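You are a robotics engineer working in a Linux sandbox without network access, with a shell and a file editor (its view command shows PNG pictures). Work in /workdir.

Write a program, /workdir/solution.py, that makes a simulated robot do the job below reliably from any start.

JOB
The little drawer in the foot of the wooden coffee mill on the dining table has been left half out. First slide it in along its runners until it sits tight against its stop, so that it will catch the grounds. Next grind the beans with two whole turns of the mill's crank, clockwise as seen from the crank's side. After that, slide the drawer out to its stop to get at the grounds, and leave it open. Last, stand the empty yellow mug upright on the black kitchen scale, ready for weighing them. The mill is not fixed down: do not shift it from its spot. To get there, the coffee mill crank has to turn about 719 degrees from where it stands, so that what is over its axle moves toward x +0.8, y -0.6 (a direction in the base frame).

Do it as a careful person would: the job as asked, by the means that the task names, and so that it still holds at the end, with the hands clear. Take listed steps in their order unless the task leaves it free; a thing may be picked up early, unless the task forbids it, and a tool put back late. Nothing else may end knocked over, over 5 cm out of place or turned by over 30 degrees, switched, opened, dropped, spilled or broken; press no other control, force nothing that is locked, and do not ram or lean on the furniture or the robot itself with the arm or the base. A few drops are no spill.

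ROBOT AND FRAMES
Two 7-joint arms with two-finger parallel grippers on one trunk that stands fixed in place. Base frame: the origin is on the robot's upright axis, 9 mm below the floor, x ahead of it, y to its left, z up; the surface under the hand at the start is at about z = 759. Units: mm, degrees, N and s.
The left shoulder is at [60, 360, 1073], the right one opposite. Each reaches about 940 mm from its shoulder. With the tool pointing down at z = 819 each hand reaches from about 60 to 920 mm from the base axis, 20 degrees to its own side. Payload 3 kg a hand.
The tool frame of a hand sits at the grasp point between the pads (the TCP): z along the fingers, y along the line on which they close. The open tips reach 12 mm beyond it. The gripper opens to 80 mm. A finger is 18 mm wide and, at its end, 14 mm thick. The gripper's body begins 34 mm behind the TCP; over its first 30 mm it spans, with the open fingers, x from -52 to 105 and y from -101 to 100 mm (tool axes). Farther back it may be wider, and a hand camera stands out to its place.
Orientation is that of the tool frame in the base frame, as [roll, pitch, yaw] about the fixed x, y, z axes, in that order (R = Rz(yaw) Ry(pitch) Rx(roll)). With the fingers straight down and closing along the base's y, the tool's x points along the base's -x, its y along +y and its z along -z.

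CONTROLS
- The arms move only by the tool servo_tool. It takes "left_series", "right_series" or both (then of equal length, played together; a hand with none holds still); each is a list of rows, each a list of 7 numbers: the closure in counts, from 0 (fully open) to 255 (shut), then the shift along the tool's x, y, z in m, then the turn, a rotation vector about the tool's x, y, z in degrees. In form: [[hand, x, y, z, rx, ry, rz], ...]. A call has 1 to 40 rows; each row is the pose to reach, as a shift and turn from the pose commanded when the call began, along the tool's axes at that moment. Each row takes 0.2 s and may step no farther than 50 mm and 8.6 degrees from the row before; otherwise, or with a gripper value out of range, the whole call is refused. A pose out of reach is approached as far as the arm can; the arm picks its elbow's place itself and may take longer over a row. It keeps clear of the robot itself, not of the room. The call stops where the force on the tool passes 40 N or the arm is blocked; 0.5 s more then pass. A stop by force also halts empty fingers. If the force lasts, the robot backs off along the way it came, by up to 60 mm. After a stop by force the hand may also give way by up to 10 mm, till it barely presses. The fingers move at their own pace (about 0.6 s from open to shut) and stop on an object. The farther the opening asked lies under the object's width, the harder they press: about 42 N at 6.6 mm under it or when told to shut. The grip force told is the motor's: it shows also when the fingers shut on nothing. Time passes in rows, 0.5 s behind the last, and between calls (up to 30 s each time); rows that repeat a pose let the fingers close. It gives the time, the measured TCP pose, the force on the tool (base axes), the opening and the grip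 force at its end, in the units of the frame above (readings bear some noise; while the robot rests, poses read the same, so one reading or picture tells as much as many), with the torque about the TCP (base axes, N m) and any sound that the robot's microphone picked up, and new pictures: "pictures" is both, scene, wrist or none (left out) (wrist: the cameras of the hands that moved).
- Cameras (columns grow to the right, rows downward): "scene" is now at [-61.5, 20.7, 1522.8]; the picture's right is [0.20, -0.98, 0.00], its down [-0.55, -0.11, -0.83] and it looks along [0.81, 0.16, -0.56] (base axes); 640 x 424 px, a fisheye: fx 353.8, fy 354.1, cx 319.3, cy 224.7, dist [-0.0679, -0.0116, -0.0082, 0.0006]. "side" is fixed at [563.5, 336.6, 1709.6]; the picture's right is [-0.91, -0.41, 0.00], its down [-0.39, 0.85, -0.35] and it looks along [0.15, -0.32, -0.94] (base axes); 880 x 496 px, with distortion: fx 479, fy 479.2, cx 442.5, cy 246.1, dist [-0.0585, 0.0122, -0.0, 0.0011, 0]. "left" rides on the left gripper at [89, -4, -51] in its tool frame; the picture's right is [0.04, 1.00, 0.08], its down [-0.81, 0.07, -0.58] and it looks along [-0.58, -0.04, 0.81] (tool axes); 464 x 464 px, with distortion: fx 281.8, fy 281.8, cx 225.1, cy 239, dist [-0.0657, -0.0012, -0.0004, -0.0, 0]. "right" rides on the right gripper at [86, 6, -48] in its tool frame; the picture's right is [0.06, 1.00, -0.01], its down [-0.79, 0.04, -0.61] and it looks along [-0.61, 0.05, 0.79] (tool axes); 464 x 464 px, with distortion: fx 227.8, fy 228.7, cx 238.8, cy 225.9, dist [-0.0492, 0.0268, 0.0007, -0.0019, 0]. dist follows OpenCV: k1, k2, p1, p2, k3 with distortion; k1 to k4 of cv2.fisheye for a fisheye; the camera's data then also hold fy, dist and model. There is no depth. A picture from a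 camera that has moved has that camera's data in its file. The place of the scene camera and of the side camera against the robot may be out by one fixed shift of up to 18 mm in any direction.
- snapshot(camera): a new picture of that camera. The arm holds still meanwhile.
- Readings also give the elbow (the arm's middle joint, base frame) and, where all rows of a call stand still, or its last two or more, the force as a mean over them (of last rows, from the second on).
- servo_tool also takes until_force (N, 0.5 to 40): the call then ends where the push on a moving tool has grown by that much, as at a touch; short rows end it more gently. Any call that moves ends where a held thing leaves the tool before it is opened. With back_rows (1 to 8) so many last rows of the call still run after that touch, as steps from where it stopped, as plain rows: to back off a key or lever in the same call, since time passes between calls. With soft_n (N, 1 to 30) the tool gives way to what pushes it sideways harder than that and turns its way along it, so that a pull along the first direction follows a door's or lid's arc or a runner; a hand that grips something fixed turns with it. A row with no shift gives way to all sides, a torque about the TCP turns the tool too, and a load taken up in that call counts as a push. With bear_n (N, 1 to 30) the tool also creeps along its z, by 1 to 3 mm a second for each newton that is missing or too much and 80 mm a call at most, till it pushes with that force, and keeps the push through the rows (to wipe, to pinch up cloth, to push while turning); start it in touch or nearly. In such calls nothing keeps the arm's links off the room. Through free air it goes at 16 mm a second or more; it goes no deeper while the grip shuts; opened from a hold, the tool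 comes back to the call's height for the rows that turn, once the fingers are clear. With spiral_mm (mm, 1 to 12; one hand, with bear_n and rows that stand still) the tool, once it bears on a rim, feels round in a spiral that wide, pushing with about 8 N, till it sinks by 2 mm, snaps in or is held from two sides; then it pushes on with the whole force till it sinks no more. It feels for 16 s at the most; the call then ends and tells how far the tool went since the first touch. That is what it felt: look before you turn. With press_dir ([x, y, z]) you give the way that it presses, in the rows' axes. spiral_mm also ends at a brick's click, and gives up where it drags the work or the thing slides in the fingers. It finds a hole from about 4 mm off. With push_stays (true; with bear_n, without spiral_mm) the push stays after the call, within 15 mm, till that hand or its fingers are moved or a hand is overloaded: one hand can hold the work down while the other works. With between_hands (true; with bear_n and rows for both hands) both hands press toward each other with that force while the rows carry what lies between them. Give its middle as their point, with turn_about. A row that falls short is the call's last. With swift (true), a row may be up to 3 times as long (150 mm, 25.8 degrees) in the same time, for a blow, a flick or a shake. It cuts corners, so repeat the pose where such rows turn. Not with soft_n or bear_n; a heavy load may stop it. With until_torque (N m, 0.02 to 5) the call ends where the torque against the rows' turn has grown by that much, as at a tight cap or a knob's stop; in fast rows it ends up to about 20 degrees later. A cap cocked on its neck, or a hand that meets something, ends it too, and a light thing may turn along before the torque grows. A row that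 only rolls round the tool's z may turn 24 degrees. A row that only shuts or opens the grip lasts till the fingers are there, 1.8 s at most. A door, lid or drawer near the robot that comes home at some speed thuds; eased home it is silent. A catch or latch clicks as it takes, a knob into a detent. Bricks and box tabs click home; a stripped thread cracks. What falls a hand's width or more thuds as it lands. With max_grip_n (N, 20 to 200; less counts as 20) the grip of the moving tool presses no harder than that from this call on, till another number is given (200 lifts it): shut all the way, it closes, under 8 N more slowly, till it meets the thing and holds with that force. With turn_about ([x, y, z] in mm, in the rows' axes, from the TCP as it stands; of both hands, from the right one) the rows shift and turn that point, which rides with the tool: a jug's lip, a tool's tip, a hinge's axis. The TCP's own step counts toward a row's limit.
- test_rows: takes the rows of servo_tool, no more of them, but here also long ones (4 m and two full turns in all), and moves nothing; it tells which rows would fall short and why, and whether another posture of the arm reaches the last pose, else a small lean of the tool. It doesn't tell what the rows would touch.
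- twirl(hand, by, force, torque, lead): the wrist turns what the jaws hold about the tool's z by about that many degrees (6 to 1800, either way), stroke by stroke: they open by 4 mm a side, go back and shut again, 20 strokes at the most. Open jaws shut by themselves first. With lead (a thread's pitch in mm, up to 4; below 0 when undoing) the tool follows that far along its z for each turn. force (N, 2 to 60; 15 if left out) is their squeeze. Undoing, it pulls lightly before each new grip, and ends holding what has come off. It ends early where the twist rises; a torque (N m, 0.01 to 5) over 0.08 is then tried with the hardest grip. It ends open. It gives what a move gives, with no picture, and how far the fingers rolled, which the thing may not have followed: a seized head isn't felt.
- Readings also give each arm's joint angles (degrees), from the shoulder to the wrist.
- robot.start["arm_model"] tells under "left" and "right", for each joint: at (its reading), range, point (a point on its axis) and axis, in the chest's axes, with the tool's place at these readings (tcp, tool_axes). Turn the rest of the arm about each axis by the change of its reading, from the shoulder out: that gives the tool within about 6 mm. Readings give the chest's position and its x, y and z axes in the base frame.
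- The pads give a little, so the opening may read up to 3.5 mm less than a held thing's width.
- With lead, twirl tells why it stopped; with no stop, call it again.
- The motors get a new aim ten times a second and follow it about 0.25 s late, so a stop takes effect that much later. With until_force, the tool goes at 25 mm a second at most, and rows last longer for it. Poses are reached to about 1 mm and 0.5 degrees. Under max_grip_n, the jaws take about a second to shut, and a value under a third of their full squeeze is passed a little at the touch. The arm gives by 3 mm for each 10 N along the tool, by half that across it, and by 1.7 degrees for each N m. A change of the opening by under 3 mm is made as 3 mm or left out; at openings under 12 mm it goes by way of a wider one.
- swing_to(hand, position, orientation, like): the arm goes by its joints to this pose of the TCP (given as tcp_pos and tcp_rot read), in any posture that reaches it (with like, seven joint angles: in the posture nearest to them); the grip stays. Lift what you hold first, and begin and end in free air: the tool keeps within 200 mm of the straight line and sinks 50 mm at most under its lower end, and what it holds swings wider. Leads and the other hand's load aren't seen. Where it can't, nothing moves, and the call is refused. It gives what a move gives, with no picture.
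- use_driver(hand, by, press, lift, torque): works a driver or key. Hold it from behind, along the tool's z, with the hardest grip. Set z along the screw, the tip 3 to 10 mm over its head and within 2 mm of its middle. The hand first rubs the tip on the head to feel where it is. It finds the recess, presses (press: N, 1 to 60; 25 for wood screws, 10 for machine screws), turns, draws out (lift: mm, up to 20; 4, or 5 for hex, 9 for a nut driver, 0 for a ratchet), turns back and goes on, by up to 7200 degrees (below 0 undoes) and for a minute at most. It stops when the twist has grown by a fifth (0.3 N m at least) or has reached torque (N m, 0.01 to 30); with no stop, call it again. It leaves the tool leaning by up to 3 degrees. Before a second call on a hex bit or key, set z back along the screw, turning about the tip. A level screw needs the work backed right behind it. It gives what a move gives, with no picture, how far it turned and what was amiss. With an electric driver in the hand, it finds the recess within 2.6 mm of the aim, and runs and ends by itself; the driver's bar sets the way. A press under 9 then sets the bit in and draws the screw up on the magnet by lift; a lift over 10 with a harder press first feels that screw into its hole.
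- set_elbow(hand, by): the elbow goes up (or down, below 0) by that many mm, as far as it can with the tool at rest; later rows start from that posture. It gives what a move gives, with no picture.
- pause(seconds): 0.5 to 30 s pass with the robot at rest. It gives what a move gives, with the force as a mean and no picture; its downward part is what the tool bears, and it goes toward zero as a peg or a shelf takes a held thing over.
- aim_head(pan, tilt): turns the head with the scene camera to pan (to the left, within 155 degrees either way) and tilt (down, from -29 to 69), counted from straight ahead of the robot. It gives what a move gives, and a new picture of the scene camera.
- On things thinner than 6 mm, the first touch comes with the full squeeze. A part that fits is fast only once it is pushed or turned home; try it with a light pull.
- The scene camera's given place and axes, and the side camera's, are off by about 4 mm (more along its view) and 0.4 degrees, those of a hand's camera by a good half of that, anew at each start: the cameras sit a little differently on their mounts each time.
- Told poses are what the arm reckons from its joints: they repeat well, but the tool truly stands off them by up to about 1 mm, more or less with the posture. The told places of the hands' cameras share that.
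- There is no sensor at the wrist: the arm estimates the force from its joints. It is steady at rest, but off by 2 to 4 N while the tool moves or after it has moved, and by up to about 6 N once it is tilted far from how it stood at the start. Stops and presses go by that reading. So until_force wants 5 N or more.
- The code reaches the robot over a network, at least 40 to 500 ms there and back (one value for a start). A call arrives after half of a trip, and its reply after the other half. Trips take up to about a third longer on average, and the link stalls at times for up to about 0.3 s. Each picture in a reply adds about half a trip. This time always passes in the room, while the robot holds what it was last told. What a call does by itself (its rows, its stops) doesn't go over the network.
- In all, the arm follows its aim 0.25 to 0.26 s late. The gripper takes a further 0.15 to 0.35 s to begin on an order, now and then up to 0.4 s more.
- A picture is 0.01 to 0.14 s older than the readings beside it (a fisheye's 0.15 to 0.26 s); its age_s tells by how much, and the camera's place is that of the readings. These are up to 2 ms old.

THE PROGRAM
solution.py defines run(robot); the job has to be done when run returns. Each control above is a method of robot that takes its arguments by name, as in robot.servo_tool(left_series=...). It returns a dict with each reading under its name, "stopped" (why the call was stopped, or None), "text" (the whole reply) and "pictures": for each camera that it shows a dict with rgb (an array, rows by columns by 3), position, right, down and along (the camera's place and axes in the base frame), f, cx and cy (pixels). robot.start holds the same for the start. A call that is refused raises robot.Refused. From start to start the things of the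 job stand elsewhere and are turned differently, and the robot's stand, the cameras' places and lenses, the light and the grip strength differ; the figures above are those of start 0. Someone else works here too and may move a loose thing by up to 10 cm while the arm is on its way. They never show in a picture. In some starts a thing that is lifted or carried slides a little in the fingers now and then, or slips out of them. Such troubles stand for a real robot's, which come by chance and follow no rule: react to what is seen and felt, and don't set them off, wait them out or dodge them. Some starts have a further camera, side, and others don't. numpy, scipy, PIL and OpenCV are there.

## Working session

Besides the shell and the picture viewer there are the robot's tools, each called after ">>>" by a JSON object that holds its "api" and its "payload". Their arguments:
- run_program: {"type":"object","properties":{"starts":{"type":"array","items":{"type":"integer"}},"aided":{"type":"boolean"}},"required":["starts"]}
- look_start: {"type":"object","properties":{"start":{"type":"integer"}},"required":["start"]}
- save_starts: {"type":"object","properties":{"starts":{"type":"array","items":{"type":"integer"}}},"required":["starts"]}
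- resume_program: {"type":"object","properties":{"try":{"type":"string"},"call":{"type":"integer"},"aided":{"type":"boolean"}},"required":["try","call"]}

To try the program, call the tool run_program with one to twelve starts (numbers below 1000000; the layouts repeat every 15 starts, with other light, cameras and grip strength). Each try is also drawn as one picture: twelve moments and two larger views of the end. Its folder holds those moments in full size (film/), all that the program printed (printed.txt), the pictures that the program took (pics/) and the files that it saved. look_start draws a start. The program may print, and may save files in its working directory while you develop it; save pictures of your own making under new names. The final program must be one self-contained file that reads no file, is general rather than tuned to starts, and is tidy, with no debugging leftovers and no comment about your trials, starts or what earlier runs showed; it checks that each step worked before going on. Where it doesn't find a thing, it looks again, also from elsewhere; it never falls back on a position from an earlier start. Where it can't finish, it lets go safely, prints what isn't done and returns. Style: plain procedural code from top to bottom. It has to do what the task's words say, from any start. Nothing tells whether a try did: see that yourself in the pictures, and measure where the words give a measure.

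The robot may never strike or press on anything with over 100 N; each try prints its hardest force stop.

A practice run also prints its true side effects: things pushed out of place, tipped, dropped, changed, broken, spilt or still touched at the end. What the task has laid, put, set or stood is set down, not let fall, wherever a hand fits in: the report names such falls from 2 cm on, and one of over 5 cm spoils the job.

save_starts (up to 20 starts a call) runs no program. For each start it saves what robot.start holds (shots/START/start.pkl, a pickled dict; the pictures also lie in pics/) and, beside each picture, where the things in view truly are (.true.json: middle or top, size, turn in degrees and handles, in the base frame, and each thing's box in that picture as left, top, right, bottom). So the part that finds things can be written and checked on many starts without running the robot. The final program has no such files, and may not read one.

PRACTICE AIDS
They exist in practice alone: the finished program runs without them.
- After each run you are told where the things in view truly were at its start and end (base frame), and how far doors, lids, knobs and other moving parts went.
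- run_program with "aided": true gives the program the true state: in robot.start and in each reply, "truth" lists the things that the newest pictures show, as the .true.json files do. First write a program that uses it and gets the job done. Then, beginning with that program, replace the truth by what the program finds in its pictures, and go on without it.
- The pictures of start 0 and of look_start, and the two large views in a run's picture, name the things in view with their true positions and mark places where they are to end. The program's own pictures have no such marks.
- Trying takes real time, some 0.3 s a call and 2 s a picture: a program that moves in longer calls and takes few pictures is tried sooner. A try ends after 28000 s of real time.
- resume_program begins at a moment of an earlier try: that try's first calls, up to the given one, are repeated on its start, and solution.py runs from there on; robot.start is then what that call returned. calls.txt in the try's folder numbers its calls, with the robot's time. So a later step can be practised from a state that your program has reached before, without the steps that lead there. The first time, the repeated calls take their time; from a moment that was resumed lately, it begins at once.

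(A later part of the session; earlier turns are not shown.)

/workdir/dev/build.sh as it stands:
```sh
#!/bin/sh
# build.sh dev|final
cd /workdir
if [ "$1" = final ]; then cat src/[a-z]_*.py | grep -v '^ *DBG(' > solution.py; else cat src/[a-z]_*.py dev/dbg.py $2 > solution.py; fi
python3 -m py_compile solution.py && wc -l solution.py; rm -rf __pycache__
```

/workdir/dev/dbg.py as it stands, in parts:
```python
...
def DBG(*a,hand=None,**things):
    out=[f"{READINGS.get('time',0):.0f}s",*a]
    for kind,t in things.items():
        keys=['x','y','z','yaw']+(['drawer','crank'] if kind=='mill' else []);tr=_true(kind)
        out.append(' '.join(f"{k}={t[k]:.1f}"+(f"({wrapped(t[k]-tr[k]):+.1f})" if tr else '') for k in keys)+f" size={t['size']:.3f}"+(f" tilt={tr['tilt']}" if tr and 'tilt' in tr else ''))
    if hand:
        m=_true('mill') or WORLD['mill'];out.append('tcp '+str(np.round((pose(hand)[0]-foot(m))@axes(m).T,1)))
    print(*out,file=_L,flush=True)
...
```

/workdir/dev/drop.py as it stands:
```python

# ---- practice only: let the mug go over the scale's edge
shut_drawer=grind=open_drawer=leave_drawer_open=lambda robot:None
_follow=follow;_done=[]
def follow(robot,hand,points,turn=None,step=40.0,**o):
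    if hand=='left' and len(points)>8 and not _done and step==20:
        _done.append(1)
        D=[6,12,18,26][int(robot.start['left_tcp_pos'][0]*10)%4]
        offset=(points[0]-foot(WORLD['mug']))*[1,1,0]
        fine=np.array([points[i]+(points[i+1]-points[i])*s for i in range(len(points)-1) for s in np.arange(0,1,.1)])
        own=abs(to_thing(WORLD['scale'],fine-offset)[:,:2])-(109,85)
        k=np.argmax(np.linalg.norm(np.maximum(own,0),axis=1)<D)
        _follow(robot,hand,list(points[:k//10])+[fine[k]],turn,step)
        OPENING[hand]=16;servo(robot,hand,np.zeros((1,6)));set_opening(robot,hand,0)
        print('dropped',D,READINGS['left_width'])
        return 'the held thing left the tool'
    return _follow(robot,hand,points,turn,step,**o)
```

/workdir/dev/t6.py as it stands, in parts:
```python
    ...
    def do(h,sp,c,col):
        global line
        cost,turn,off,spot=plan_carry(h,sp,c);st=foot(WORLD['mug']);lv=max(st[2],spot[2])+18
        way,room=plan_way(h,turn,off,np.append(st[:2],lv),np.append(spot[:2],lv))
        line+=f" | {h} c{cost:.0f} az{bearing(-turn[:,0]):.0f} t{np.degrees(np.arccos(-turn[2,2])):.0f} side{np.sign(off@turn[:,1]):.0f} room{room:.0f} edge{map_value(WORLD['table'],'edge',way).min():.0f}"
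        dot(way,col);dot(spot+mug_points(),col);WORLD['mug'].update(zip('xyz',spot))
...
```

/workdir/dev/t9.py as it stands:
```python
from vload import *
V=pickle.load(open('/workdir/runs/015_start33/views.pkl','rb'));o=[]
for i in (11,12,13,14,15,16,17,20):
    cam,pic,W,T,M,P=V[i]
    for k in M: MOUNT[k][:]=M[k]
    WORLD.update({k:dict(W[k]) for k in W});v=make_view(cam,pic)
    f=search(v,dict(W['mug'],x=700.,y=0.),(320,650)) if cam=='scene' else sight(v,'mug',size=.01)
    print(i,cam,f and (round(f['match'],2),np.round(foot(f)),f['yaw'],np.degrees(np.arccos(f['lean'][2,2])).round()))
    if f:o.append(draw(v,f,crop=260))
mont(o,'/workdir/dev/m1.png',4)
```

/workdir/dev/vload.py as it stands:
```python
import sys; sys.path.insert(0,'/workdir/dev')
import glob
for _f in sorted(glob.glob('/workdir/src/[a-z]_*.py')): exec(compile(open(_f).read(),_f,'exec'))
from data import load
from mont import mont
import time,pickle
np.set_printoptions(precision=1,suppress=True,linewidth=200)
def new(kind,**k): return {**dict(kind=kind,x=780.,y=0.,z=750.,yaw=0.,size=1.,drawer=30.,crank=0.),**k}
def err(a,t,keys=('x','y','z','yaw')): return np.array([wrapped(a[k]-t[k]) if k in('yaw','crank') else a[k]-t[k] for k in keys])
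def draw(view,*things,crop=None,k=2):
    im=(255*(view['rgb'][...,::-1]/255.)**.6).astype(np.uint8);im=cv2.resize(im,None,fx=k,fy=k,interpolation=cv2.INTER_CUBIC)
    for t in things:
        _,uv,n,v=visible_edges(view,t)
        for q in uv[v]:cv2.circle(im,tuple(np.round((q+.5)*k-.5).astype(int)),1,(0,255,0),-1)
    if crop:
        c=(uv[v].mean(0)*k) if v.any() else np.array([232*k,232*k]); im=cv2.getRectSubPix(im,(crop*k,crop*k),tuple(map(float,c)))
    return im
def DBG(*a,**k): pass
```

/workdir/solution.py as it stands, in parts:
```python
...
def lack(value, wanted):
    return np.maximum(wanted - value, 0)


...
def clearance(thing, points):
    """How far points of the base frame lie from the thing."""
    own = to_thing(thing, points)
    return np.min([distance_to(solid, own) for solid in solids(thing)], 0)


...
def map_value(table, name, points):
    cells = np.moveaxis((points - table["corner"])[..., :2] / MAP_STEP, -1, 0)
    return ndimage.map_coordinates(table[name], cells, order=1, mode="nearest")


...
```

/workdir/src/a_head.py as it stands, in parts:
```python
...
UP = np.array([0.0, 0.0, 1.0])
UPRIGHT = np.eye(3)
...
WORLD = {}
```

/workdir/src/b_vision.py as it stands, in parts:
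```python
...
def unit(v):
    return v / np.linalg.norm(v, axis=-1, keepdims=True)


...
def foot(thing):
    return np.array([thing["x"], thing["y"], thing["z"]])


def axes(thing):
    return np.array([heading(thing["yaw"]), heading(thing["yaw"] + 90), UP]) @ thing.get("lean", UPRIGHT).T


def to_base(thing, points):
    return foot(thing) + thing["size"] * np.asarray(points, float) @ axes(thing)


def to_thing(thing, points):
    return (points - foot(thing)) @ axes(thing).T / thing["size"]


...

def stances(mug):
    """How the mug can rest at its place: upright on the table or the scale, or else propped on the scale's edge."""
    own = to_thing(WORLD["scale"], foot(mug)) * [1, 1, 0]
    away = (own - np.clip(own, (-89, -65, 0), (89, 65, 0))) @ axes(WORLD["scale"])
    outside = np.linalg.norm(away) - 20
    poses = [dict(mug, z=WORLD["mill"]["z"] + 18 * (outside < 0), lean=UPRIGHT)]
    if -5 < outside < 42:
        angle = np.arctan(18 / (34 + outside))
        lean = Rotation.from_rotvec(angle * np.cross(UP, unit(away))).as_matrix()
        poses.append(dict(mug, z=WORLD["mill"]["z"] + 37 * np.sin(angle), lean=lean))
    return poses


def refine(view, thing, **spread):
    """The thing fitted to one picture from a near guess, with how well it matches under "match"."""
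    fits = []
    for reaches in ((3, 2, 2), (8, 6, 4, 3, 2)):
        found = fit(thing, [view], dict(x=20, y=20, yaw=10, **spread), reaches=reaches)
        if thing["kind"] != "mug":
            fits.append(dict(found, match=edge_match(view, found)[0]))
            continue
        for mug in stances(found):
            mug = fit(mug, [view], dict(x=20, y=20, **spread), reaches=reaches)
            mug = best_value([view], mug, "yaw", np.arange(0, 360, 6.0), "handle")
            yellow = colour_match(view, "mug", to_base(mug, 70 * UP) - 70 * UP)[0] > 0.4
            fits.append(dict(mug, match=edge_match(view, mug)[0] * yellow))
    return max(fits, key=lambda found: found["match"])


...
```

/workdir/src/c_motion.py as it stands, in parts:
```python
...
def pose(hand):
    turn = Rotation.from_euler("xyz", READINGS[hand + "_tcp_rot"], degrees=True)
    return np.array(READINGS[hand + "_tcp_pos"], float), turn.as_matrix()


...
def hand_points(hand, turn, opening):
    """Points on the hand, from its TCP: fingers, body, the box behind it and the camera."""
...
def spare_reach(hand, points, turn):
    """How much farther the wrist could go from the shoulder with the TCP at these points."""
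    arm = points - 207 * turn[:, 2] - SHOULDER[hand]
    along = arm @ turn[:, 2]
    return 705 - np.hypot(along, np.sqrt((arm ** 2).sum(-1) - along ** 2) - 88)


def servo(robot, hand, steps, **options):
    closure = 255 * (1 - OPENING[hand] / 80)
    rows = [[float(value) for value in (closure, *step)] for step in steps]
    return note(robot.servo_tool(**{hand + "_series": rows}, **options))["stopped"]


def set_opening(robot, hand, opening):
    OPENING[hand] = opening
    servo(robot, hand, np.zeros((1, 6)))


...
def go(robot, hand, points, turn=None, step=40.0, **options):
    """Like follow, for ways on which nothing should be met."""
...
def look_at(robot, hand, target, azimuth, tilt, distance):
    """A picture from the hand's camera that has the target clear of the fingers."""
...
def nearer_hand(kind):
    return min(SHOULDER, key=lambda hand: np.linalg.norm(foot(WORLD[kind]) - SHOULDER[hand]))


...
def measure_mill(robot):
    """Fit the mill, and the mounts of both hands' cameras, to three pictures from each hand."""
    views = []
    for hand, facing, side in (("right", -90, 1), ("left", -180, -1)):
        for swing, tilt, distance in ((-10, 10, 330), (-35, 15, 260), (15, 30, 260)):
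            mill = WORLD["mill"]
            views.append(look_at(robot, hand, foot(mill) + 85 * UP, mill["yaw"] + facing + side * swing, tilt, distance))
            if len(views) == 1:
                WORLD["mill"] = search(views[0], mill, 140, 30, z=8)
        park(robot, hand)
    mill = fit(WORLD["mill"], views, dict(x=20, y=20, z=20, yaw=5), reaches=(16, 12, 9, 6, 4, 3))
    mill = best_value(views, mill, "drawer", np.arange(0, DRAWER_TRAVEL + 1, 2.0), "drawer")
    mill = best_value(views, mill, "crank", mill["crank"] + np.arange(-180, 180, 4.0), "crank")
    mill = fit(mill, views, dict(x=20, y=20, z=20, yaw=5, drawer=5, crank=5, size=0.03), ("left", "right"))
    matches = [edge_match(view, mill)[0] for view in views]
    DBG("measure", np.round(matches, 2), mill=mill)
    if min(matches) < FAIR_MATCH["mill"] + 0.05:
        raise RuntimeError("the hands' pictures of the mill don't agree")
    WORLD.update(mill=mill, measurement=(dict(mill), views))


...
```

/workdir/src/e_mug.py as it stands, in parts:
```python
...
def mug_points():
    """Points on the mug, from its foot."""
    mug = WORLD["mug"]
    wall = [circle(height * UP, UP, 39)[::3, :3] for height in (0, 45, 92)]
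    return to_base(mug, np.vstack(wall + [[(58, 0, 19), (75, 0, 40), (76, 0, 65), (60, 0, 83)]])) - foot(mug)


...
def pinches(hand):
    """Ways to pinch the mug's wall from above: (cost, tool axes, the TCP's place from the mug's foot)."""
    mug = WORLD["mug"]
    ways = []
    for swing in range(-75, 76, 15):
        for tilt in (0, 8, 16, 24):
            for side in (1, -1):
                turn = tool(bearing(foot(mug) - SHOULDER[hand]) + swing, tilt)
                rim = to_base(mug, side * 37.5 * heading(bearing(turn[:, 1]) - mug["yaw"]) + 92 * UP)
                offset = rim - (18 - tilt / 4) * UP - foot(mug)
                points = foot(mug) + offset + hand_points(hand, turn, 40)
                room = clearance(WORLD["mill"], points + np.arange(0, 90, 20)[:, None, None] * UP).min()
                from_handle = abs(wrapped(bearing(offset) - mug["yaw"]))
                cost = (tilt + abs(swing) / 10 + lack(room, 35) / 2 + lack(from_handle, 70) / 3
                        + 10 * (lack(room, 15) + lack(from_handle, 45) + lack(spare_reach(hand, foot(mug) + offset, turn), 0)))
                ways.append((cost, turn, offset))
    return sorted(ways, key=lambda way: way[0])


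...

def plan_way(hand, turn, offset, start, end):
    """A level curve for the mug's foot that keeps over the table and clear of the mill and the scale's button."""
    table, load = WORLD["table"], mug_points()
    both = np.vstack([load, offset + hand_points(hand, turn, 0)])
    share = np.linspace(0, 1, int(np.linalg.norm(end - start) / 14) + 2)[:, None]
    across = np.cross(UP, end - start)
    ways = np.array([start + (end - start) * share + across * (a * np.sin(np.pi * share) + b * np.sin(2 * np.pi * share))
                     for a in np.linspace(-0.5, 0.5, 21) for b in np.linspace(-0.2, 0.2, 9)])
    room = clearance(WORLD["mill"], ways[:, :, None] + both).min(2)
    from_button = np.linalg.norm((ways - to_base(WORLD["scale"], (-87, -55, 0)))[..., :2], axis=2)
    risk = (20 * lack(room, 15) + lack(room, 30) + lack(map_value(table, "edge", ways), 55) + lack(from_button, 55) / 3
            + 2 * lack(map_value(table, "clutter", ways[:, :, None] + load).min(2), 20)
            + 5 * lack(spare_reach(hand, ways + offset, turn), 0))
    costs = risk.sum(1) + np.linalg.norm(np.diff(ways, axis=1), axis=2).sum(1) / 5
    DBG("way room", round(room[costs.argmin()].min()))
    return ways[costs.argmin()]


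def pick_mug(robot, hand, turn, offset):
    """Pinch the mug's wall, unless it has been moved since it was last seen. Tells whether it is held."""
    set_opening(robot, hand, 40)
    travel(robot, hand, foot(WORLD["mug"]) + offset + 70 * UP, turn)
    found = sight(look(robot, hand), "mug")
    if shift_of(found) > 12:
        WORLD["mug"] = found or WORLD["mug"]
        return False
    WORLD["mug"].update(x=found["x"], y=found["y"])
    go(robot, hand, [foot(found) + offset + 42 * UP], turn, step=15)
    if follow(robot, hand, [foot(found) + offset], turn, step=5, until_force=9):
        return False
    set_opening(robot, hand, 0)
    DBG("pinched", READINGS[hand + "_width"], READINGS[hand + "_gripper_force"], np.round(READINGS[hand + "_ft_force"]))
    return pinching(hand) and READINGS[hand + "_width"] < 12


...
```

View /workdir/dev/m1.png

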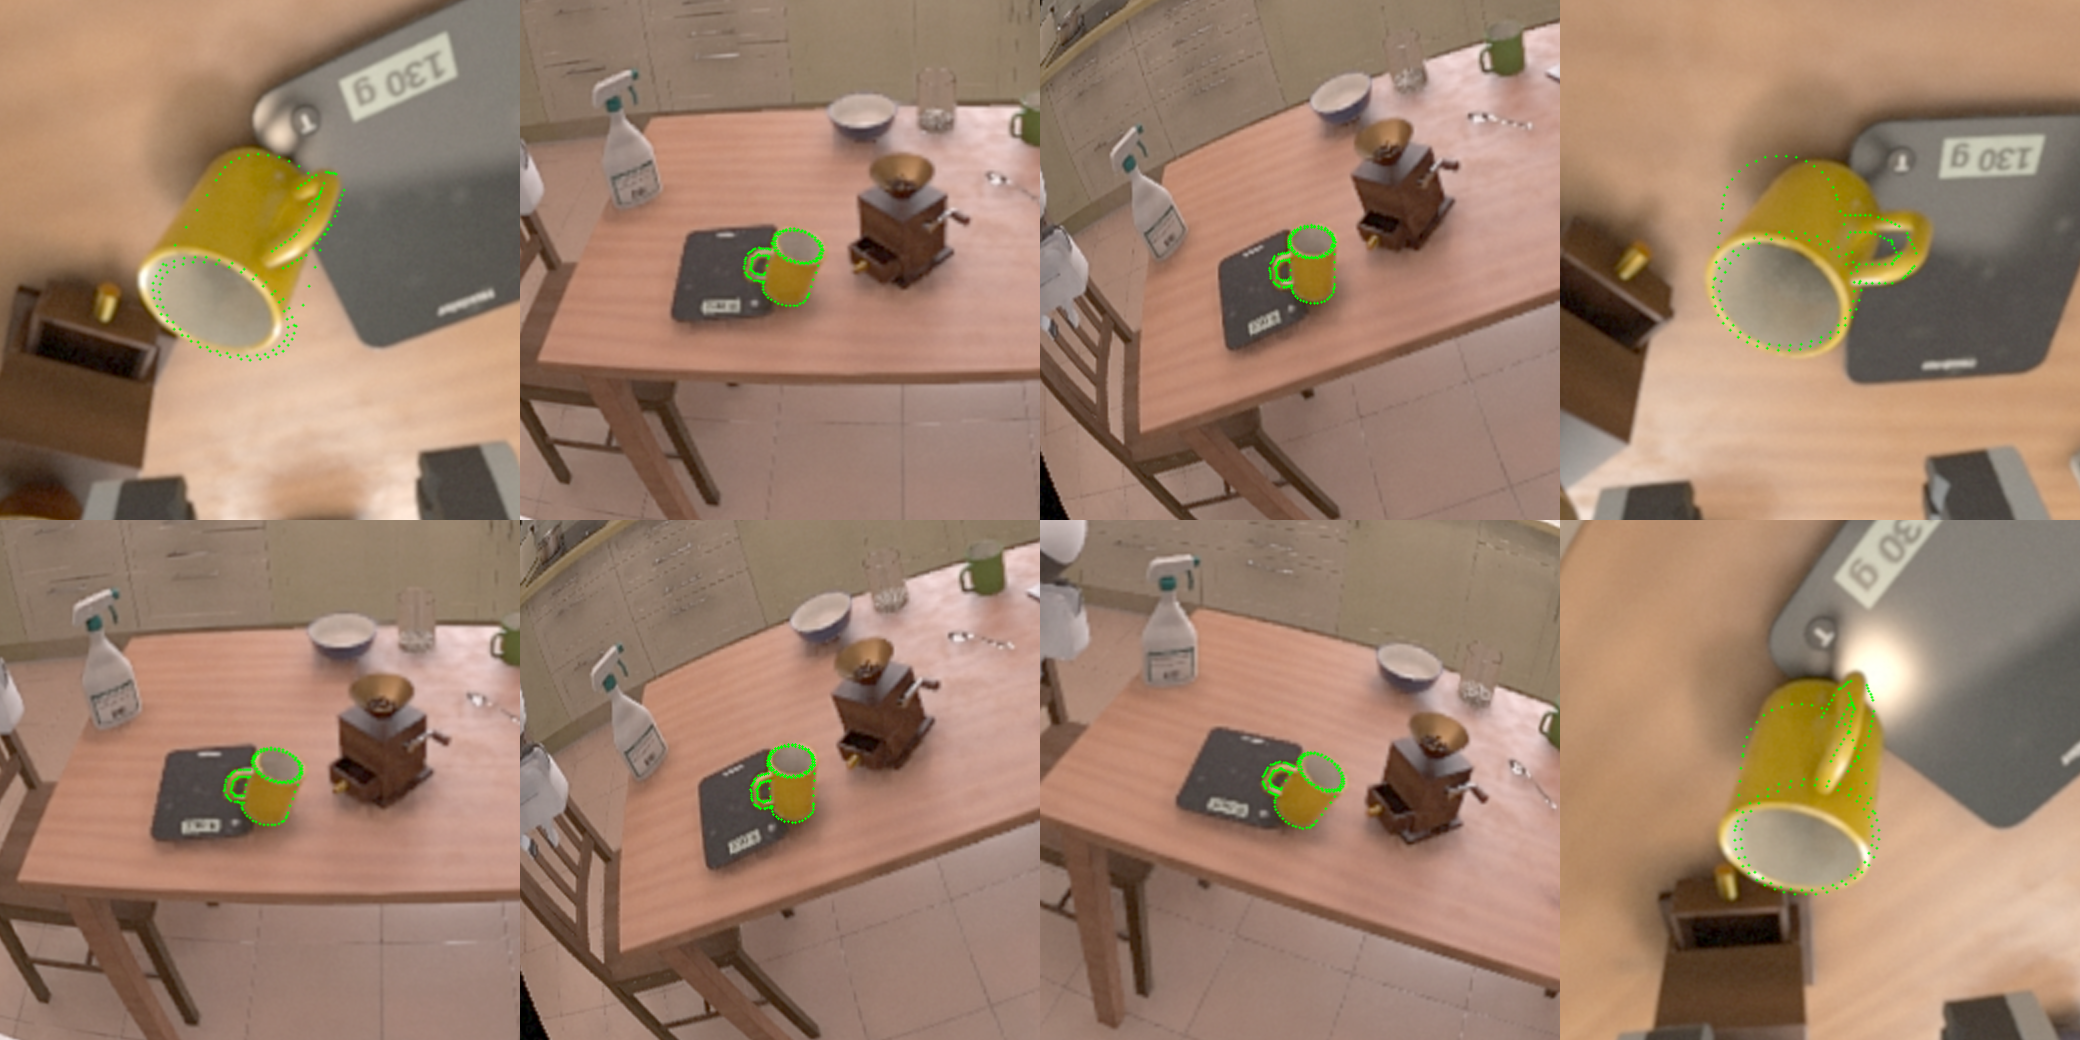

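```bash
cd /workdir && python3 - <<'E'
def sub(f,a,b):
    s=open(f).read(); assert s.count(a)==1,(f,a,s.count(a)); open(f,'w').write(s.replace(a,b))
f='src/b_vision.py'
s=open(f).read();a=s[s.index('def stances'):s.index('def refine')]
sub(f,a,'''def stances(mug):
    """How the mug can rest with its mouth where it is: first upright, then propped on the scale's edge."""
    mouth, table = to_base(mug, 92 * UP), WORLD["mill"]["z"]
    own = to_thing(WORLD["scale"], mouth) * [1, 1, 0]
    away = (own - np.clip(own, (-89, -65, 0), (89, 65, 0))) @ axes(WORLD["scale"])
    outside = np.linalg.norm(away) - 20
    poses = [dict(mug, x=mouth[0], y=mouth[1], z=table + 18 * (outside < 0), lean=UPRIGHT)]
    if 25 < outside < 80:
        for angle in np.radians([15, 20, 25]):
            lean = Rotation.from_rotvec(angle * np.cross(UP, unit(away))).as_matrix()
            x, y, _ = mouth - 92 * lean[:, 2]
            poses.append(dict(mug, x=x, y=y, z=table + 37 * np.sin(angle), lean=lean))
    return poses


''')
sub('src/e_mug.py','''    WORLD["mug"].update(x=found["x"], y=found["y"])
    go(robot, hand, [foot(found) + offset + 42 * UP], turn, step=15)
    if follow(robot, hand, [foot(found) + offset], turn, step=5, until_force=9):
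''','''    x, y, _ = foot(WORLD["mug"]) + to_base(found, 92 * UP) - to_base(WORLD["mug"], 92 * UP)
    WORLD["mug"].update(x=x, y=y)
    go(robot, hand, [foot(WORLD["mug"]) + offset + 42 * UP], turn, step=15)
    if follow(robot, hand, [foot(WORLD["mug"]) + offset], turn, step=5, until_force=9):
''')
f='dev/drop.py'
sub(f,'''OPENING[hand]=16;servo(robot,hand,np.zeros((1,6)));set_opening(robot,hand,0)''','''OPENING[hand]=20;servo(robot,hand,np.zeros((1,6)));_follow(robot,hand,[pose(hand)[0]+30*UP],turn,10);set_opening(robot,hand,0)''')
E
cd dev && python3 t9.py; cd ..; dev/build.sh dev dev/drop.py
```

```text
11 left (np.float64(0.61), array([713., 190., 760.]), np.float64(114.0), np.float64(20.0))
12 scene (np.float64(0.56), array([707., 195., 763.]), np.float64(114.0), np.float64(25.0))
13 scene (np.float64(0.57), array([703., 199., 763.]), np.float64(120.0), np.float64(25.0))
14 left (np.float64(0.72), array([714., 188., 760.]), np.float64(114.0), np.float64(20.0))
15 scene (np.float64(0.53), array([710., 191., 760.]), np.float64(114.0), np.float64(20.0))
16 scene (np.float64(0.55), array([702., 193., 760.]), np.float64(114.0), np.float64(20.0))
17 scene (np.float64(0.55), array([717., 192., 760.]), np.float64(108.0), np.float64(20.0))
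20 left (np.float64(0.68), array([714., 189., 760.]), np.float64(114.0), np.float64(20.0))
1088 solution.py
```

>>> {"api": "run_program", "payload": {"starts": [31,33,40,46,48], "aided": true}}

```text
start 31: the program ran to its end; ended at 586 s after 239 calls; force stops 0; side effects: coffee mug tipped; mill drawer was not taken as far as it goes; picture: runs/016_start31/film.png
truly, at the start (base frame, mm): coffee mill drawer middle [805.0, 79.0, 768.0], slid to 30.0 (shut 0.0, open 65.0); coffee mill crank middle [815.0, -22.0, 835.0], turned to 1.4 degrees (shut 0.0, open 360.0); mug middle [647.0, -15.0, 787.0], turned -23.0 degrees; kitchen scale pan top [772.0, 366.0, 759.0], turned -67.0 degrees; kitchen scale tare button middle [698.0, 275.0, 760.0], slid to -0.0 (shut 0.0, open 2.0); kitchen scale middle [755.0, 359.0, 750.0], turned -67.0 degrees
truly, at the end (base frame, mm): coffee mill drawer middle [805.0, 79.0, 768.0], slid to 30.0 (shut 0.0, open 65.0); coffee mill crank middle [815.0, -22.0, 835.0], turned to 1.4 degrees (shut 0.0, open 360.0); mug middle [628.0, 195.0, 771.0], turned -45.0 degrees; kitchen scale pan top [772.0, 366.0, 759.0], turned -67.0 degrees; chess rook middle [727.0, -513.0, 777.0], turned -148.0 degrees
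truly, parts that move: coffee mill drawer slides from 0 (shut) to 65 (open) mm: 30 at the start, 30 to 30 on the way, 30 at the end; coffee mill crank turns from 0 (shut) to 360 (open) degrees: 1.4 at the start, 1.4 to 1.4 on the way, 1.4 at the end; kitchen scale tare button slides from 0 (shut) to 2 (open) mm: -0 at the start, -0 to -0 on the way, -0 at the end; spray bottle trigger turns from 0 (shut) to 20 (open) degrees: -0 at the start, -0 to -0 on the way, -0 at the end
Done: shut the drawer
Done: turn the crank twice
Done: open the drawer
dropped 18 0.0
Trouble: can't find the mug
Trouble: can't find the mug
Trouble: can't find the mug
Trouble: can't find the mug
Trouble: can't find the mug
Trouble: can't find the mug
Not done: stand the mug on the scale, check that the drawer is open

start 33: the program ran to its end; ended at 176 s after 89 calls; force stops 0; side effects: mill drawer was not taken as far as it goes; picture: runs/016_start33/film.png
truly, at the start (base frame, mm): coffee mill drawer middle [774.0, 34.0, 774.0], slid to 34.2 (shut 0.0, open 65.0); coffee mill crank middle [781.0, -69.0, 840.0], turned to 1.4 degrees (shut 0.0, open 360.0); mug middle [698.0, -197.0, 792.0], turned 112.0 degrees; kitchen scale pan top [771.0, 297.0, 764.0], turned -84.0 degrees; kitchen scale tare button middle [673.0, 232.0, 765.0], slid to -0.0 (shut 0.0, open 2.0); kitchen scale middle [753.0, 295.0, 755.0], turned -84.0 degrees; coffee mill middle [804.0, 5.0, 832.0], turned -134.0 degrees; chess rook middle [782.0, -512.0, 782.0], turned -157.0 degrees; chess knight middle [823.0, -494.0, 785.0], turned -157.0 degrees; chess bishop middle [864.0, -476.0, 788.0], turned -157.0 degrees; chess queen middle [906.0, -459.0, 792.0], turned -157.0 degrees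; chess pawn middle [800.0, -554.0, 779.0], turned 113.0 degrees; chess pawn middle [841.0, -536.0, 779.0], turned 113.0 degrees; chess king middle [947.0, -441.0, 795.0], turned -157.0 degrees; chess pawn middle [882.0, -518.0, 779.0], turned 113.0 degrees; teaspoon middle [981.0, -205.0, 753.0], turned 50.0 degrees
truly, at the end (base frame, mm): coffee mill drawer middle [774.0, 34.0, 774.0], slid to 34.2 (shut 0.0, open 65.0); coffee mill crank middle [781.0, -69.0, 840.0], turned to 1.4 degrees (shut 0.0, open 360.0); mug middle [765.0, 313.0, 810.0], turned 104.0 degrees; kitchen scale pan top [771.0, 297.0, 764.0], turned -84.0 degrees
truly, parts that move: coffee mill drawer slides from 0 (shut) to 65 (open) mm: 34.2 at the start, 34.2 to 34.2 on the way, 34.2 at the end; coffee mill crank turns from 0 (shut) to 360 (open) degrees: 1.4 at the start, 1.4 to 1.4 on the way, 1.4 at the end; kitchen scale tare button slides from 0 (shut) to 2 (open) mm: -0 at the start, -0 to -0 on the way, -0 at the end; spray bottle trigger turns from 0 (shut) to 20 (open) degrees: -0 at the start, -0 to -0 on the way, -0 at the end
Done: shut the drawer
Done: turn the crank twice
Done: open the drawer
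dropped 26 0.0
Done: stand the mug on the scale
Done: check that the drawer is open

start 40: the program ran to its end; ended at 835 s after 293 calls; force stops 0; side effects: coffee mug tipped; mill drawer was not taken as far as it goes; picture: runs/016_start40/film.png
truly, at the start (base frame, mm): coffee mill drawer middle [787.0, 60.0, 781.0], slid to 31.9 (shut 0.0, open 65.0); coffee mill crank middle [799.0, -41.0, 848.0], turned to 1.4 degrees (shut 0.0, open 360.0); mug middle [668.0, -234.0, 800.0], turned 124.0 degrees; kitchen scale pan top [770.0, 331.0, 772.0], turned -103.0 degrees; kitchen scale tare button middle [656.0, 301.0, 773.0], slid to -0.0 (shut 0.0, open 2.0); kitchen scale middle [752.0, 335.0, 763.0], turned -103.0 degrees; chess rook middle [780.0, -454.0, 790.0], turned -173.0 degrees; coffee mill middle [818.0, 34.0, 839.0], turned -131.0 degrees; chess knight middle [824.0, -449.0, 793.0], turned -173.0 degrees; chess pawn middle [785.0, -498.0, 787.0], turned 97.0 degrees; chess bishop middle [869.0, -444.0, 796.0], turned -173.0 degrees; chess pawn middle [829.0, -493.0, 787.0], turned 97.0 degrees; chess queen middle [914.0, -438.0, 800.0], turned -173.0 degrees; chess pawn middle [874.0, -488.0, 787.0], turned 97.0 degrees
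truly, at the end (base frame, mm): coffee mill drawer middle [787.0, 60.0, 781.0], slid to 31.9 (shut 0.0, open 65.0); coffee mill crank middle [799.0, -41.0, 848.0], turned to 1.4 degrees (shut 0.0, open 360.0); mug middle [626.0, 230.0, 784.0], turned 131.0 degrees; kitchen scale pan top [770.0, 331.0, 772.0], turned -103.0 degrees; kitchen scale tare button middle [656.0, 301.0, 773.0], slid to -0.0 (shut 0.0, open 2.0)
truly, parts that move: coffee mill drawer slides from 0 (shut) to 65 (open) mm: 31.9 at the start, 31.9 to 31.9 on the way, 31.9 at the end; coffee mill crank turns from 0 (shut) to 360 (open) degrees: 1.4 at the start, 1.4 to 1.4 on the way, 1.4 at the end; kitchen scale tare button slides from 0 (shut) to 2 (open) mm: -0 at the start, -0 to -0 on the way, -0 at the end; spray bottle trigger turns from 0 (shut) to 20 (open) degrees: -0 at the start, -0 to -0 on the way, -0 at the end
Done: shut the drawer
Done: turn the crank twice
Done: open the drawer
dropped 6 0.0
Trouble: can't find the mug
Trouble: can't find the mug
Trouble: can't find the mug
Trouble: can't see the mug from close by
Trouble: can't see the mug from close by
Trouble: can't see the mug from close by
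Not done: stand the mug on the scale, check that the drawer is open

start 46: the program ran to its end; ended at 772 s after 279 calls; force stops 0; side effects: coffee mug tipped; mill drawer was not taken as far as it goes; picture: runs/016_start46/film.png
truly, at the start (base frame, mm): coffee mill drawer middle [805.0, 79.0, 768.0], slid to 30.0 (shut 0.0, open 65.0); coffee mill crank middle [815.0, -22.0, 835.0], turned to 1.4 degrees (shut 0.0, open 360.0); mug middle [647.0, -15.0, 787.0], turned -23.0 degrees; kitchen scale pan top [772.0, 366.0, 759.0], turned -67.0 degrees; kitchen scale tare button middle [698.0, 275.0, 760.0], slid to -0.0 (shut 0.0, open 2.0); chess knight middle [765.0, -489.0, 780.0], turned -148.0 degrees; chess bishop middle [803.0, -465.0, 783.0], turned -148.0 degrees; chess rook middle [727.0, -513.0, 777.0], turned -148.0 degrees; chess queen middle [841.0, -441.0, 787.0], turned -148.0 degrees; coffee mill middle [834.0, 54.0, 826.0], turned -131.0 degrees; kitchen scale middle [755.0, 359.0, 750.0], turned -67.0 degrees; chess king middle [879.0, -417.0, 790.0], turned -148.0 degrees; chess bishop middle [917.0, -393.0, 783.0], turned -148.0 degrees; chess pawn middle [789.0, -527.0, 774.0], turned 122.0 degrees; chess pawn middle [827.0, -503.0, 774.0], turned 122.0 degrees; chess pawn middle [751.0, -551.0, 774.0], turned 122.0 degrees
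truly, at the end (base frame, mm): coffee mill drawer middle [805.0, 79.0, 768.0], slid to 30.0 (shut 0.0, open 65.0); coffee mill crank middle [815.0, -22.0, 835.0], turned to 1.4 degrees (shut 0.0, open 360.0); mug middle [620.0, 218.0, 771.0], turned -29.0 degrees; kitchen scale pan top [772.0, 367.0, 759.0], turned -67.0 degrees; chess rook middle [727.0, -513.0, 777.0], turned -148.0 degrees
truly, parts that move: coffee mill drawer slides from 0 (shut) to 65 (open) mm: 30 at the start, 30 to 30 on the way, 30 at the end; coffee mill crank turns from 0 (shut) to 360 (open) degrees: 1.4 at the start, 1.4 to 1.4 on the way, 1.4 at the end; kitchen scale tare button slides from 0 (shut) to 2 (open) mm: -0 at the start, -0 to -0 on the way, -0 at the end; spray bottle trigger turns from 0 (shut) to 20 (open) degrees: -0 at the start, -0 to -0 on the way, -0 at the end
Done: shut the drawer
Done: turn the crank twice
Done: open the drawer
dropped 26 0.0
Trouble: can't see the mug from close by
Trouble: can't see the mug from close by
Trouble: can't find the mug
Trouble: can't find the mug
Trouble: can't find the mug
Trouble: can't find the mug
Not done: stand the mug on the scale, check that the drawer is open

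start 48: the program ran to its end; ended at 119 s after 66 calls; force stops 0; side effects: mill drawer was not taken as far as it goes; picture: runs/016_start48/film.png
truly, at the start (base frame, mm): coffee mill drawer middle [774.0, 34.0, 774.0], slid to 34.2 (shut 0.0, open 65.0); coffee mill crank middle [781.0, -69.0, 840.0], turned to 1.4 degrees (shut 0.0, open 360.0); mug middle [698.0, -197.0, 792.0], turned 112.0 degrees; kitchen scale pan top [771.0, 297.0, 764.0], turned -84.0 degrees; kitchen scale tare button middle [673.0, 232.0, 765.0], slid to -0.0 (shut 0.0, open 2.0); kitchen scale middle [753.0, 295.0, 755.0], turned -84.0 degrees; coffee mill middle [804.0, 5.0, 832.0], turned -134.0 degrees
truly, at the end (base frame, mm): coffee mill drawer middle [774.0, 34.0, 774.0], slid to 34.2 (shut 0.0, open 65.0); coffee mill crank middle [781.0, -69.0, 840.0], turned to 1.4 degrees (shut 0.0, open 360.0); mug middle [766.0, 316.0, 810.0], turned 101.0 degrees; kitchen scale pan top [771.0, 297.0, 764.0], turned -84.0 degrees
truly, parts that move: coffee mill drawer slides from 0 (shut) to 65 (open) mm: 34.2 at the start, 34.2 to 34.2 on the way, 34.2 at the end; coffee mill crank turns from 0 (shut) to 360 (open) degrees: 1.4 at the start, 1.4 to 1.4 on the way, 1.4 at the end; kitchen scale tare button slides from 0 (shut) to 2 (open) mm: -0 at the start, -0 to -0 on the way, -0 at the end; spray bottle trigger turns from 0 (shut) to 20 (open) degrees: -0 at the start, -0 to -0 on the way, -0 at the end
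Done: shut the drawer
Done: turn the crank twice
Done: open the drawer
dropped 6 0.0
Done: stand the mug on the scale
Done: check that the drawer is open
```

```bash
cd /workdir && python3 - <<'E'
def sub(f,a,b):
    s=open(f).read(); assert s.count(a)==1,(f,a,s.count(a)); open(f,'w').write(s.replace(a,b))
f='src/e_mug.py'
sub(f,'''    """A level curve for the mug's foot that keeps over the table and clear of the mill and the scale's button."""''',
'''    """A level curve for the mug's foot: over the table, clear of other things and squarely onto the scale."""''')
sub(f,'''    risk = (20 * lack(room, 15) + lack(room, 30) + lack(map_value(table, "edge", ways), 55) + lack(from_button, 55) / 3
''','''    from_scale = clearance(WORLD["scale"], ways * [1, 1, 0] + (WORLD["scale"]["z"] + 9) * UP)
    risk = (20 * lack(room, 15) + lack(room, 30) + lack(map_value(table, "edge", ways), 55)
            + lack(from_button, 55) / 3 + 8 * ((from_scale > 0) & (from_scale < 40))
''')
E
dev/build.sh final; awk 'length>120{print FILENAME": "FNR": "length}' solution.py; for f in src/*; do grep -v '^ *DBG(' $f | awk -v f=$f 'length>120{print f": "$0}'; done; python3 -m pyflakes solution.py 2>&1 | head; cat dev/t6.py
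```

```text
1016 solution.py
solution.py: 575: 121
solution.py: 639: 121
solution.py: 692: 127
solution.py: 710: 121
solution.py: 733: 121
src/c_motion.py:             views.append(look_at(robot, hand, foot(mill) + 85 * UP, mill["yaw"] + facing + side * swing, tilt, distance))
src/d_mill.py:     """Where the TCP stands when the crank's grip lies this gap over the floor of the hollow between the shut fingers."""
src/e_mug.py:                         + 10 * (lack(room, 15) + lack(from_handle, 45) + lack(spare_reach(hand, foot(mug) + offset, turn), 0)))
src/e_mug.py:     costs = (lack(map_value(table, "edge", spots), 80) + lack(room, 45)) / 2 + too_far / (6 if clear_of_mill_work else 1)
src/e_mug.py:     ways = np.array([start + (end - start) * share + across * (a * np.sin(np.pi * share) + b * np.sin(2 * np.pi * share))
python3.13: No module named pyflakes
from vload import *
o=[]
for s in range(15,30):
    v,t,T=load(s);hv=make_view('scene',v[0][1])
    WORLD.update({k:new(k,**t[k]) for k in t})
    for h,i in(('right',1),('left',7)):
        p,R=v[i][2];LENS[h]=((v[i][1]['position']-p)@R,v[i][1]['along']@R)
    seen=search(hv,WORLD['mill'],50,20);hv['position']=hv['position']+foot(WORLD['mill'])-foot(seen)
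    WORLD['table']=map_table(hv,*[WORLD[k] for k in t])
    cells=grid(foot(WORLD['mill'])-[50,0,0],(240,540),2.5);im=sample(hv['rgb'],project(hv,cells))[...,::-1].copy()
    def dot(P,c):
        for q in np.reshape((P-cells[0,0])/2.5,(-1,3)):cv2.circle(im,(int(q[1]),int(q[0])),1,c,-1)
    line=f"{s} room {room_for_mill_work(foot(WORLD['mug'])):.0f}";t0=time.time()
    def do(h,sp,c,col):
        global line
        cost,turn,off,spot=plan_carry(h,sp,c);st=foot(WORLD['mug']);lv=max(st[2],spot[2])+18
        way,room=plan_way(h,turn,off,np.append(st[:2],lv),np.append(spot[:2],lv))
        line+=f" | {h} c{cost:.0f} az{bearing(-turn[:,0]):.0f} t{np.degrees(np.arccos(-turn[2,2])):.0f} side{np.sign(off@turn[:,1]):.0f} room{room:.0f} edge{map_value(WORLD['table'],'edge',way).min():.0f}"
        dot(way,col);dot(spot+mug_points(),col);WORLD['mug'].update(zip('xyz',spot))
    if room_for_mill_work(foot(WORLD['mug']))<=18: do(nearer_hand(),*table_spots(True),(0,0,255))
    WORLD['mill']['drawer']=65;pan=to_base(WORLD["scale"], [(18, 0, 18)])
    c=plan_carry('left',pan,0)[0];line+=f' [{c:.0f}]'
    if c>=50: do('right',*table_spots(False),(255,0,0))
    do('left',pan,0,(0,255,0));print(line,f'{time.time()-t0:.0f}s');o.append(im[::-1,::-1])
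mont(o,'dev/m1.png',3)
```

```bash
cd /workdir && python3 - <<'E'
def sub(f,a,b):
    s=open(f).read(); assert s.count(a)==1,(f,a,s.count(a)); open(f,'w').write(s.replace(a,b))
sub('src/c_motion.py','''            mill = WORLD["mill"]
            views.append(look_at(robot, hand, foot(mill) + 85 * UP, mill["yaw"] + facing + side * swing, tilt, distance))
''','''            mill = WORLD["mill"]
            azimuth = mill["yaw"] + facing + side * swing
            views.append(look_at(robot, hand, foot(mill) + 85 * UP, azimuth, tilt, distance))
''')
sub('src/d_mill.py','''lies this gap over the floor of the hollow between the shut fingers.''','''lies in the hollow of the shut fingers, this gap over its floor.''')
f='src/e_mug.py'
sub(f,'''                cost = (tilt + abs(swing) / 10 + lack(room, 35) / 2 + lack(from_handle, 70) / 3
                        + 10 * (lack(room, 15) + lack(from_handle, 45) + lack(spare_reach(hand, foot(mug) + offset, turn), 0)))
''','''                reach = spare_reach(hand, foot(mug) + offset, turn)
                cost = (tilt + abs(swing) / 10 + lack(room, 35) / 2 + lack(from_handle, 70) / 3
                        + 10 * (lack(room, 15) + lack(from_handle, 45) + lack(reach, 0)))
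''')
sub(f,'''    costs = (lack(map_value(table, "edge", spots), 80) + lack(room, 45)) / 2 + too_far / (6 if clear_of_mill_work else 1)
''','''    too_tight = lack(map_value(table, "edge", spots), 80) + lack(room, 45)
    costs = too_tight / 2 + too_far / (6 if clear_of_mill_work else 1)
''')
sub(f,'''    across = np.cross(UP, end - start)
    ways = np.array([start + (end - start) * share + across * (a * np.sin(np.pi * share) + b * np.sin(2 * np.pi * share))
''','''    straight, across = start + (end - start) * share, np.cross(UP, end - start)
    ways = np.array([straight + across * (a * np.sin(np.pi * share) + b * np.sin(2 * np.pi * share))
''')
f='dev/t6.py'
sub(f,'''way,room=plan_way(h,turn,off,np.append(st[:2],lv),np.append(spot[:2],lv))''','''way=plan_way(h,turn,off,np.append(st[:2],lv),np.append(spot[:2],lv));room=clearance(WORLD['mill'],way[:,None]+np.vstack([mug_points(),off+hand_points(h,turn,0)])).min()''')
sub(f,'+18\n','+25\n');sub(f,'<=18: do(nearer_hand(),','<=25: do(nearer_hand("mug"),')
E
for f in src/*; do grep -v '^ *DBG(' $f | awk -v f=$f 'length>120{print f": "$0}'; done; python3 dev/t6.py
```

```text
15 room 64 [832] | right c6 az6 t0 side-1 room86 edge84 | left c10 az-37 t0 side-1 room45 edge59 5s
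16 room 2 | right c25 az32 t0 side1 room61 edge39 [40] | left c40 az-58 t24 side-1 room30 edge58 4s
17 room 18 | right c28 az16 t0 side1 room49 edge79 [187] | right c5 az-1 t0 side1 room50 edge79 | left c15 az1 t0 side1 room26 edge67 9s
18 room 2 | right c20 az13 t0 side-1 room87 edge82 [32] | left c32 az-62 t16 side-1 room38 edge65 5s
19 room 43 [1207] | right c6 az7 t0 side1 room32 edge125 | left c15 az5 t0 side1 room33 edge63 6s
20 room 74 [411] | right c6 az7 t0 side-1 room83 edge85 | left c11 az-34 t0 side-1 room41 edge55 5s
21 room 3 | right c25 az14 t0 side-1 room128 edge75 [41] | left c41 az-79 t24 side-1 room48 edge58 4s
22 room 6 | right c32 az-28 t0 side-1 room27 edge87 [32] | left c32 az-30 t16 side1 room28 edge68 5s
23 room 9 | right c20 az15 t0 side-1 room60 edge77 [20] | left c20 az-94 t0 side-1 room39 edge54 5s
24 room 16 | right c32 az0 t0 side-1 room104 edge87 [597] | right c10 az-1 t0 side-1 room39 edge79 | left c8 az-36 t0 side-1 room29 edge55 7s
25 room 42 [40] | left c40 az-60 t24 side-1 room32 edge66 1s
26 room 7 | right c25 az-1 t0 side-1 room61 edge84 [39] | left c39 az-48 t24 side-1 room43 edge57 5s
27 room 74 [1436] | right c10 az37 t0 side1 room64 edge87 | left c13 az-4 t0 side1 room29 edge59 6s
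28 room 2 | right c32 az13 t0 side-1 room118 edge87 [359] | right c6 az5 t0 side-1 room66 edge81 | left c10 az-35 t0 side-1 room37 edge57 9s
29 room 37 [1377] | right c12 az-51 t0 side-1 room36 edge115 | left c11 az-36 t0 side-1 room34 edge59 5s
```

View /workdir/dev/m1.png

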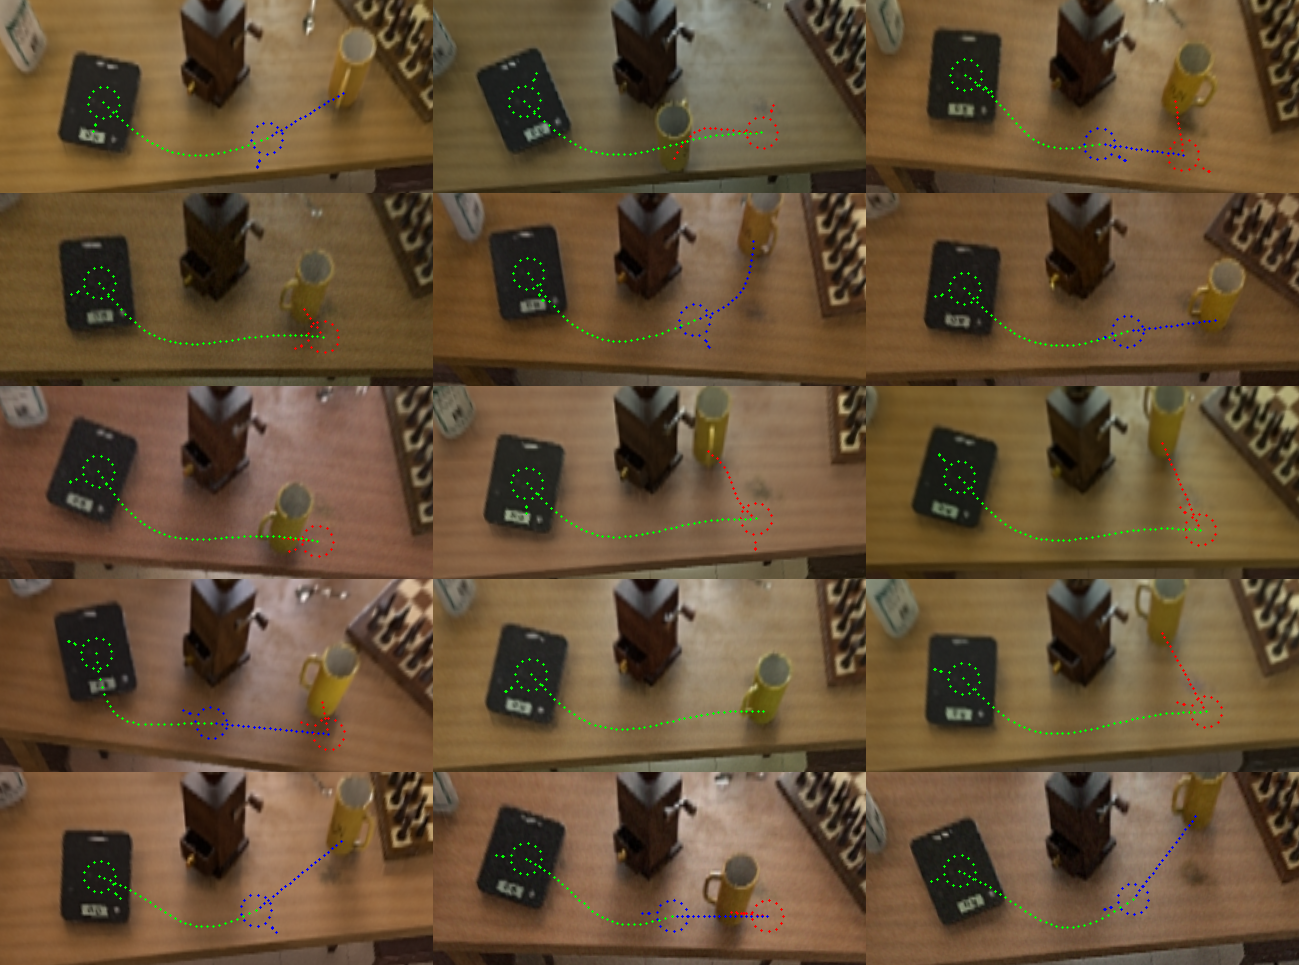

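```bash
cd /workdir && python3 - <<'E'
f='src/e_mug.py'
s=open(f).read();a=s[s.index('def plan_way'):s.index('def pick_mug')]
open(f,'w').write(s.replace(a,'''def plan_way(hand, turn, offset, start, end):
    """A level curve for the mug's foot: over the table, clear of other things and onto the scale past its button."""
    table, scale, load = WORLD["table"], WORLD["scale"], mug_points()
    both = np.vstack([load, offset + hand_points(hand, turn, 0)])
    share = np.linspace(0, 1, int(np.linalg.norm(end - start) / 12) + 2)[:, None]
    way, across = start + (end - start) * share, np.cross(UP, end - start)
    for waves in (1, 2, 3, 4, 5) * 4:
        ways = way + across * np.sin(waves * np.pi * share) * np.linspace(-0.8, 0.8, 21)[:, None, None] ** 3 / waves
        room = clearance(WORLD["mill"], ways[:, :, None] + both).min(2)
        from_button = np.linalg.norm((ways - to_base(scale, (-87, -55, 0)))[..., :2], axis=2)
        from_scale = clearance(scale, ways * [1, 1, 0] + (scale["z"] + 9) * UP)
        risk = (20 * lack(room, 15) + lack(room, 30) + lack(map_value(table, "edge", ways), 55)
                + lack(from_button, 55) / 2 + 8 * ((from_scale > 0) & (from_scale < 40))
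                + 2 * lack(map_value(table, "clutter", ways[:, :, None] + load).min(2), 20)
                + 5 * lack(spare_reach(hand, ways + offset, turn), 0))
        way = ways[((3 + risk) * np.linalg.norm(np.gradient(ways, axis=1), axis=2)).sum(1).argmin()]
    DBG("way room", round(clearance(WORLD["mill"], way[:, None] + both).min()))
    return way


'''))
E
python3 dev/t6.py
```

```text
15 room 64 [832] | right c6 az6 t0 side-1 room86 edge84 | left c10 az-37 t0 side-1 room31 edge67 7s
16 room 2 | right c25 az32 t0 side1 room85 edge39 [40] | left c40 az-58 t24 side-1 room29 edge55 6s
17 room 18 | right c28 az16 t0 side1 room49 edge79 [187] | right c5 az-1 t0 side1 room50 edge79 | left c15 az1 t0 side1 room30 edge69 11s
18 room 2 | right c20 az13 t0 side-1 room87 edge82 [32] | left c32 az-62 t16 side-1 room30 edge59 8s
19 room 43 [1207] | right c6 az7 t0 side1 room30 edge125 | left c15 az5 t0 side1 room27 edge63 8s
20 room 74 [411] | right c6 az7 t0 side-1 room83 edge85 | left c11 az-34 t0 side-1 room30 edge66 7s
21 room 3 | right c25 az14 t0 side-1 room128 edge75 [41] | left c41 az-79 t24 side-1 room30 edge74 6s
22 room 6 | right c32 az-28 t0 side-1 room27 edge87 [32] | left c32 az-30 t16 side1 room30 edge57 8s
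23 room 9 | right c20 az15 t0 side-1 room60 edge77 [20] | left c20 az-94 t0 side-1 room30 edge60 7s
24 room 16 | right c32 az0 t0 side-1 room104 edge87 [597] | right c10 az-1 t0 side-1 room39 edge79 | left c8 az-36 t0 side-1 room36 edge55 10s
25 room 42 [40] | left c40 az-60 t24 side-1 room30 edge59 2s
26 room 7 | right c25 az-1 t0 side-1 room61 edge84 [39] | left c39 az-48 t24 side-1 room30 edge61 6s
27 room 74 [1436] | right c10 az37 t0 side1 room64 edge87 | left c13 az-4 t0 side1 room36 edge68 8s
28 room 2 | right c32 az13 t0 side-1 room118 edge87 [359] | right c6 az5 t0 side-1 room66 edge81 | left c10 az-35 t0 side-1 room30 edge70 10s
29 room 37 [1377] | right c12 az-51 t0 side-1 room36 edge115 | left c11 az-36 t0 side-1 room29 edge70 6s
```

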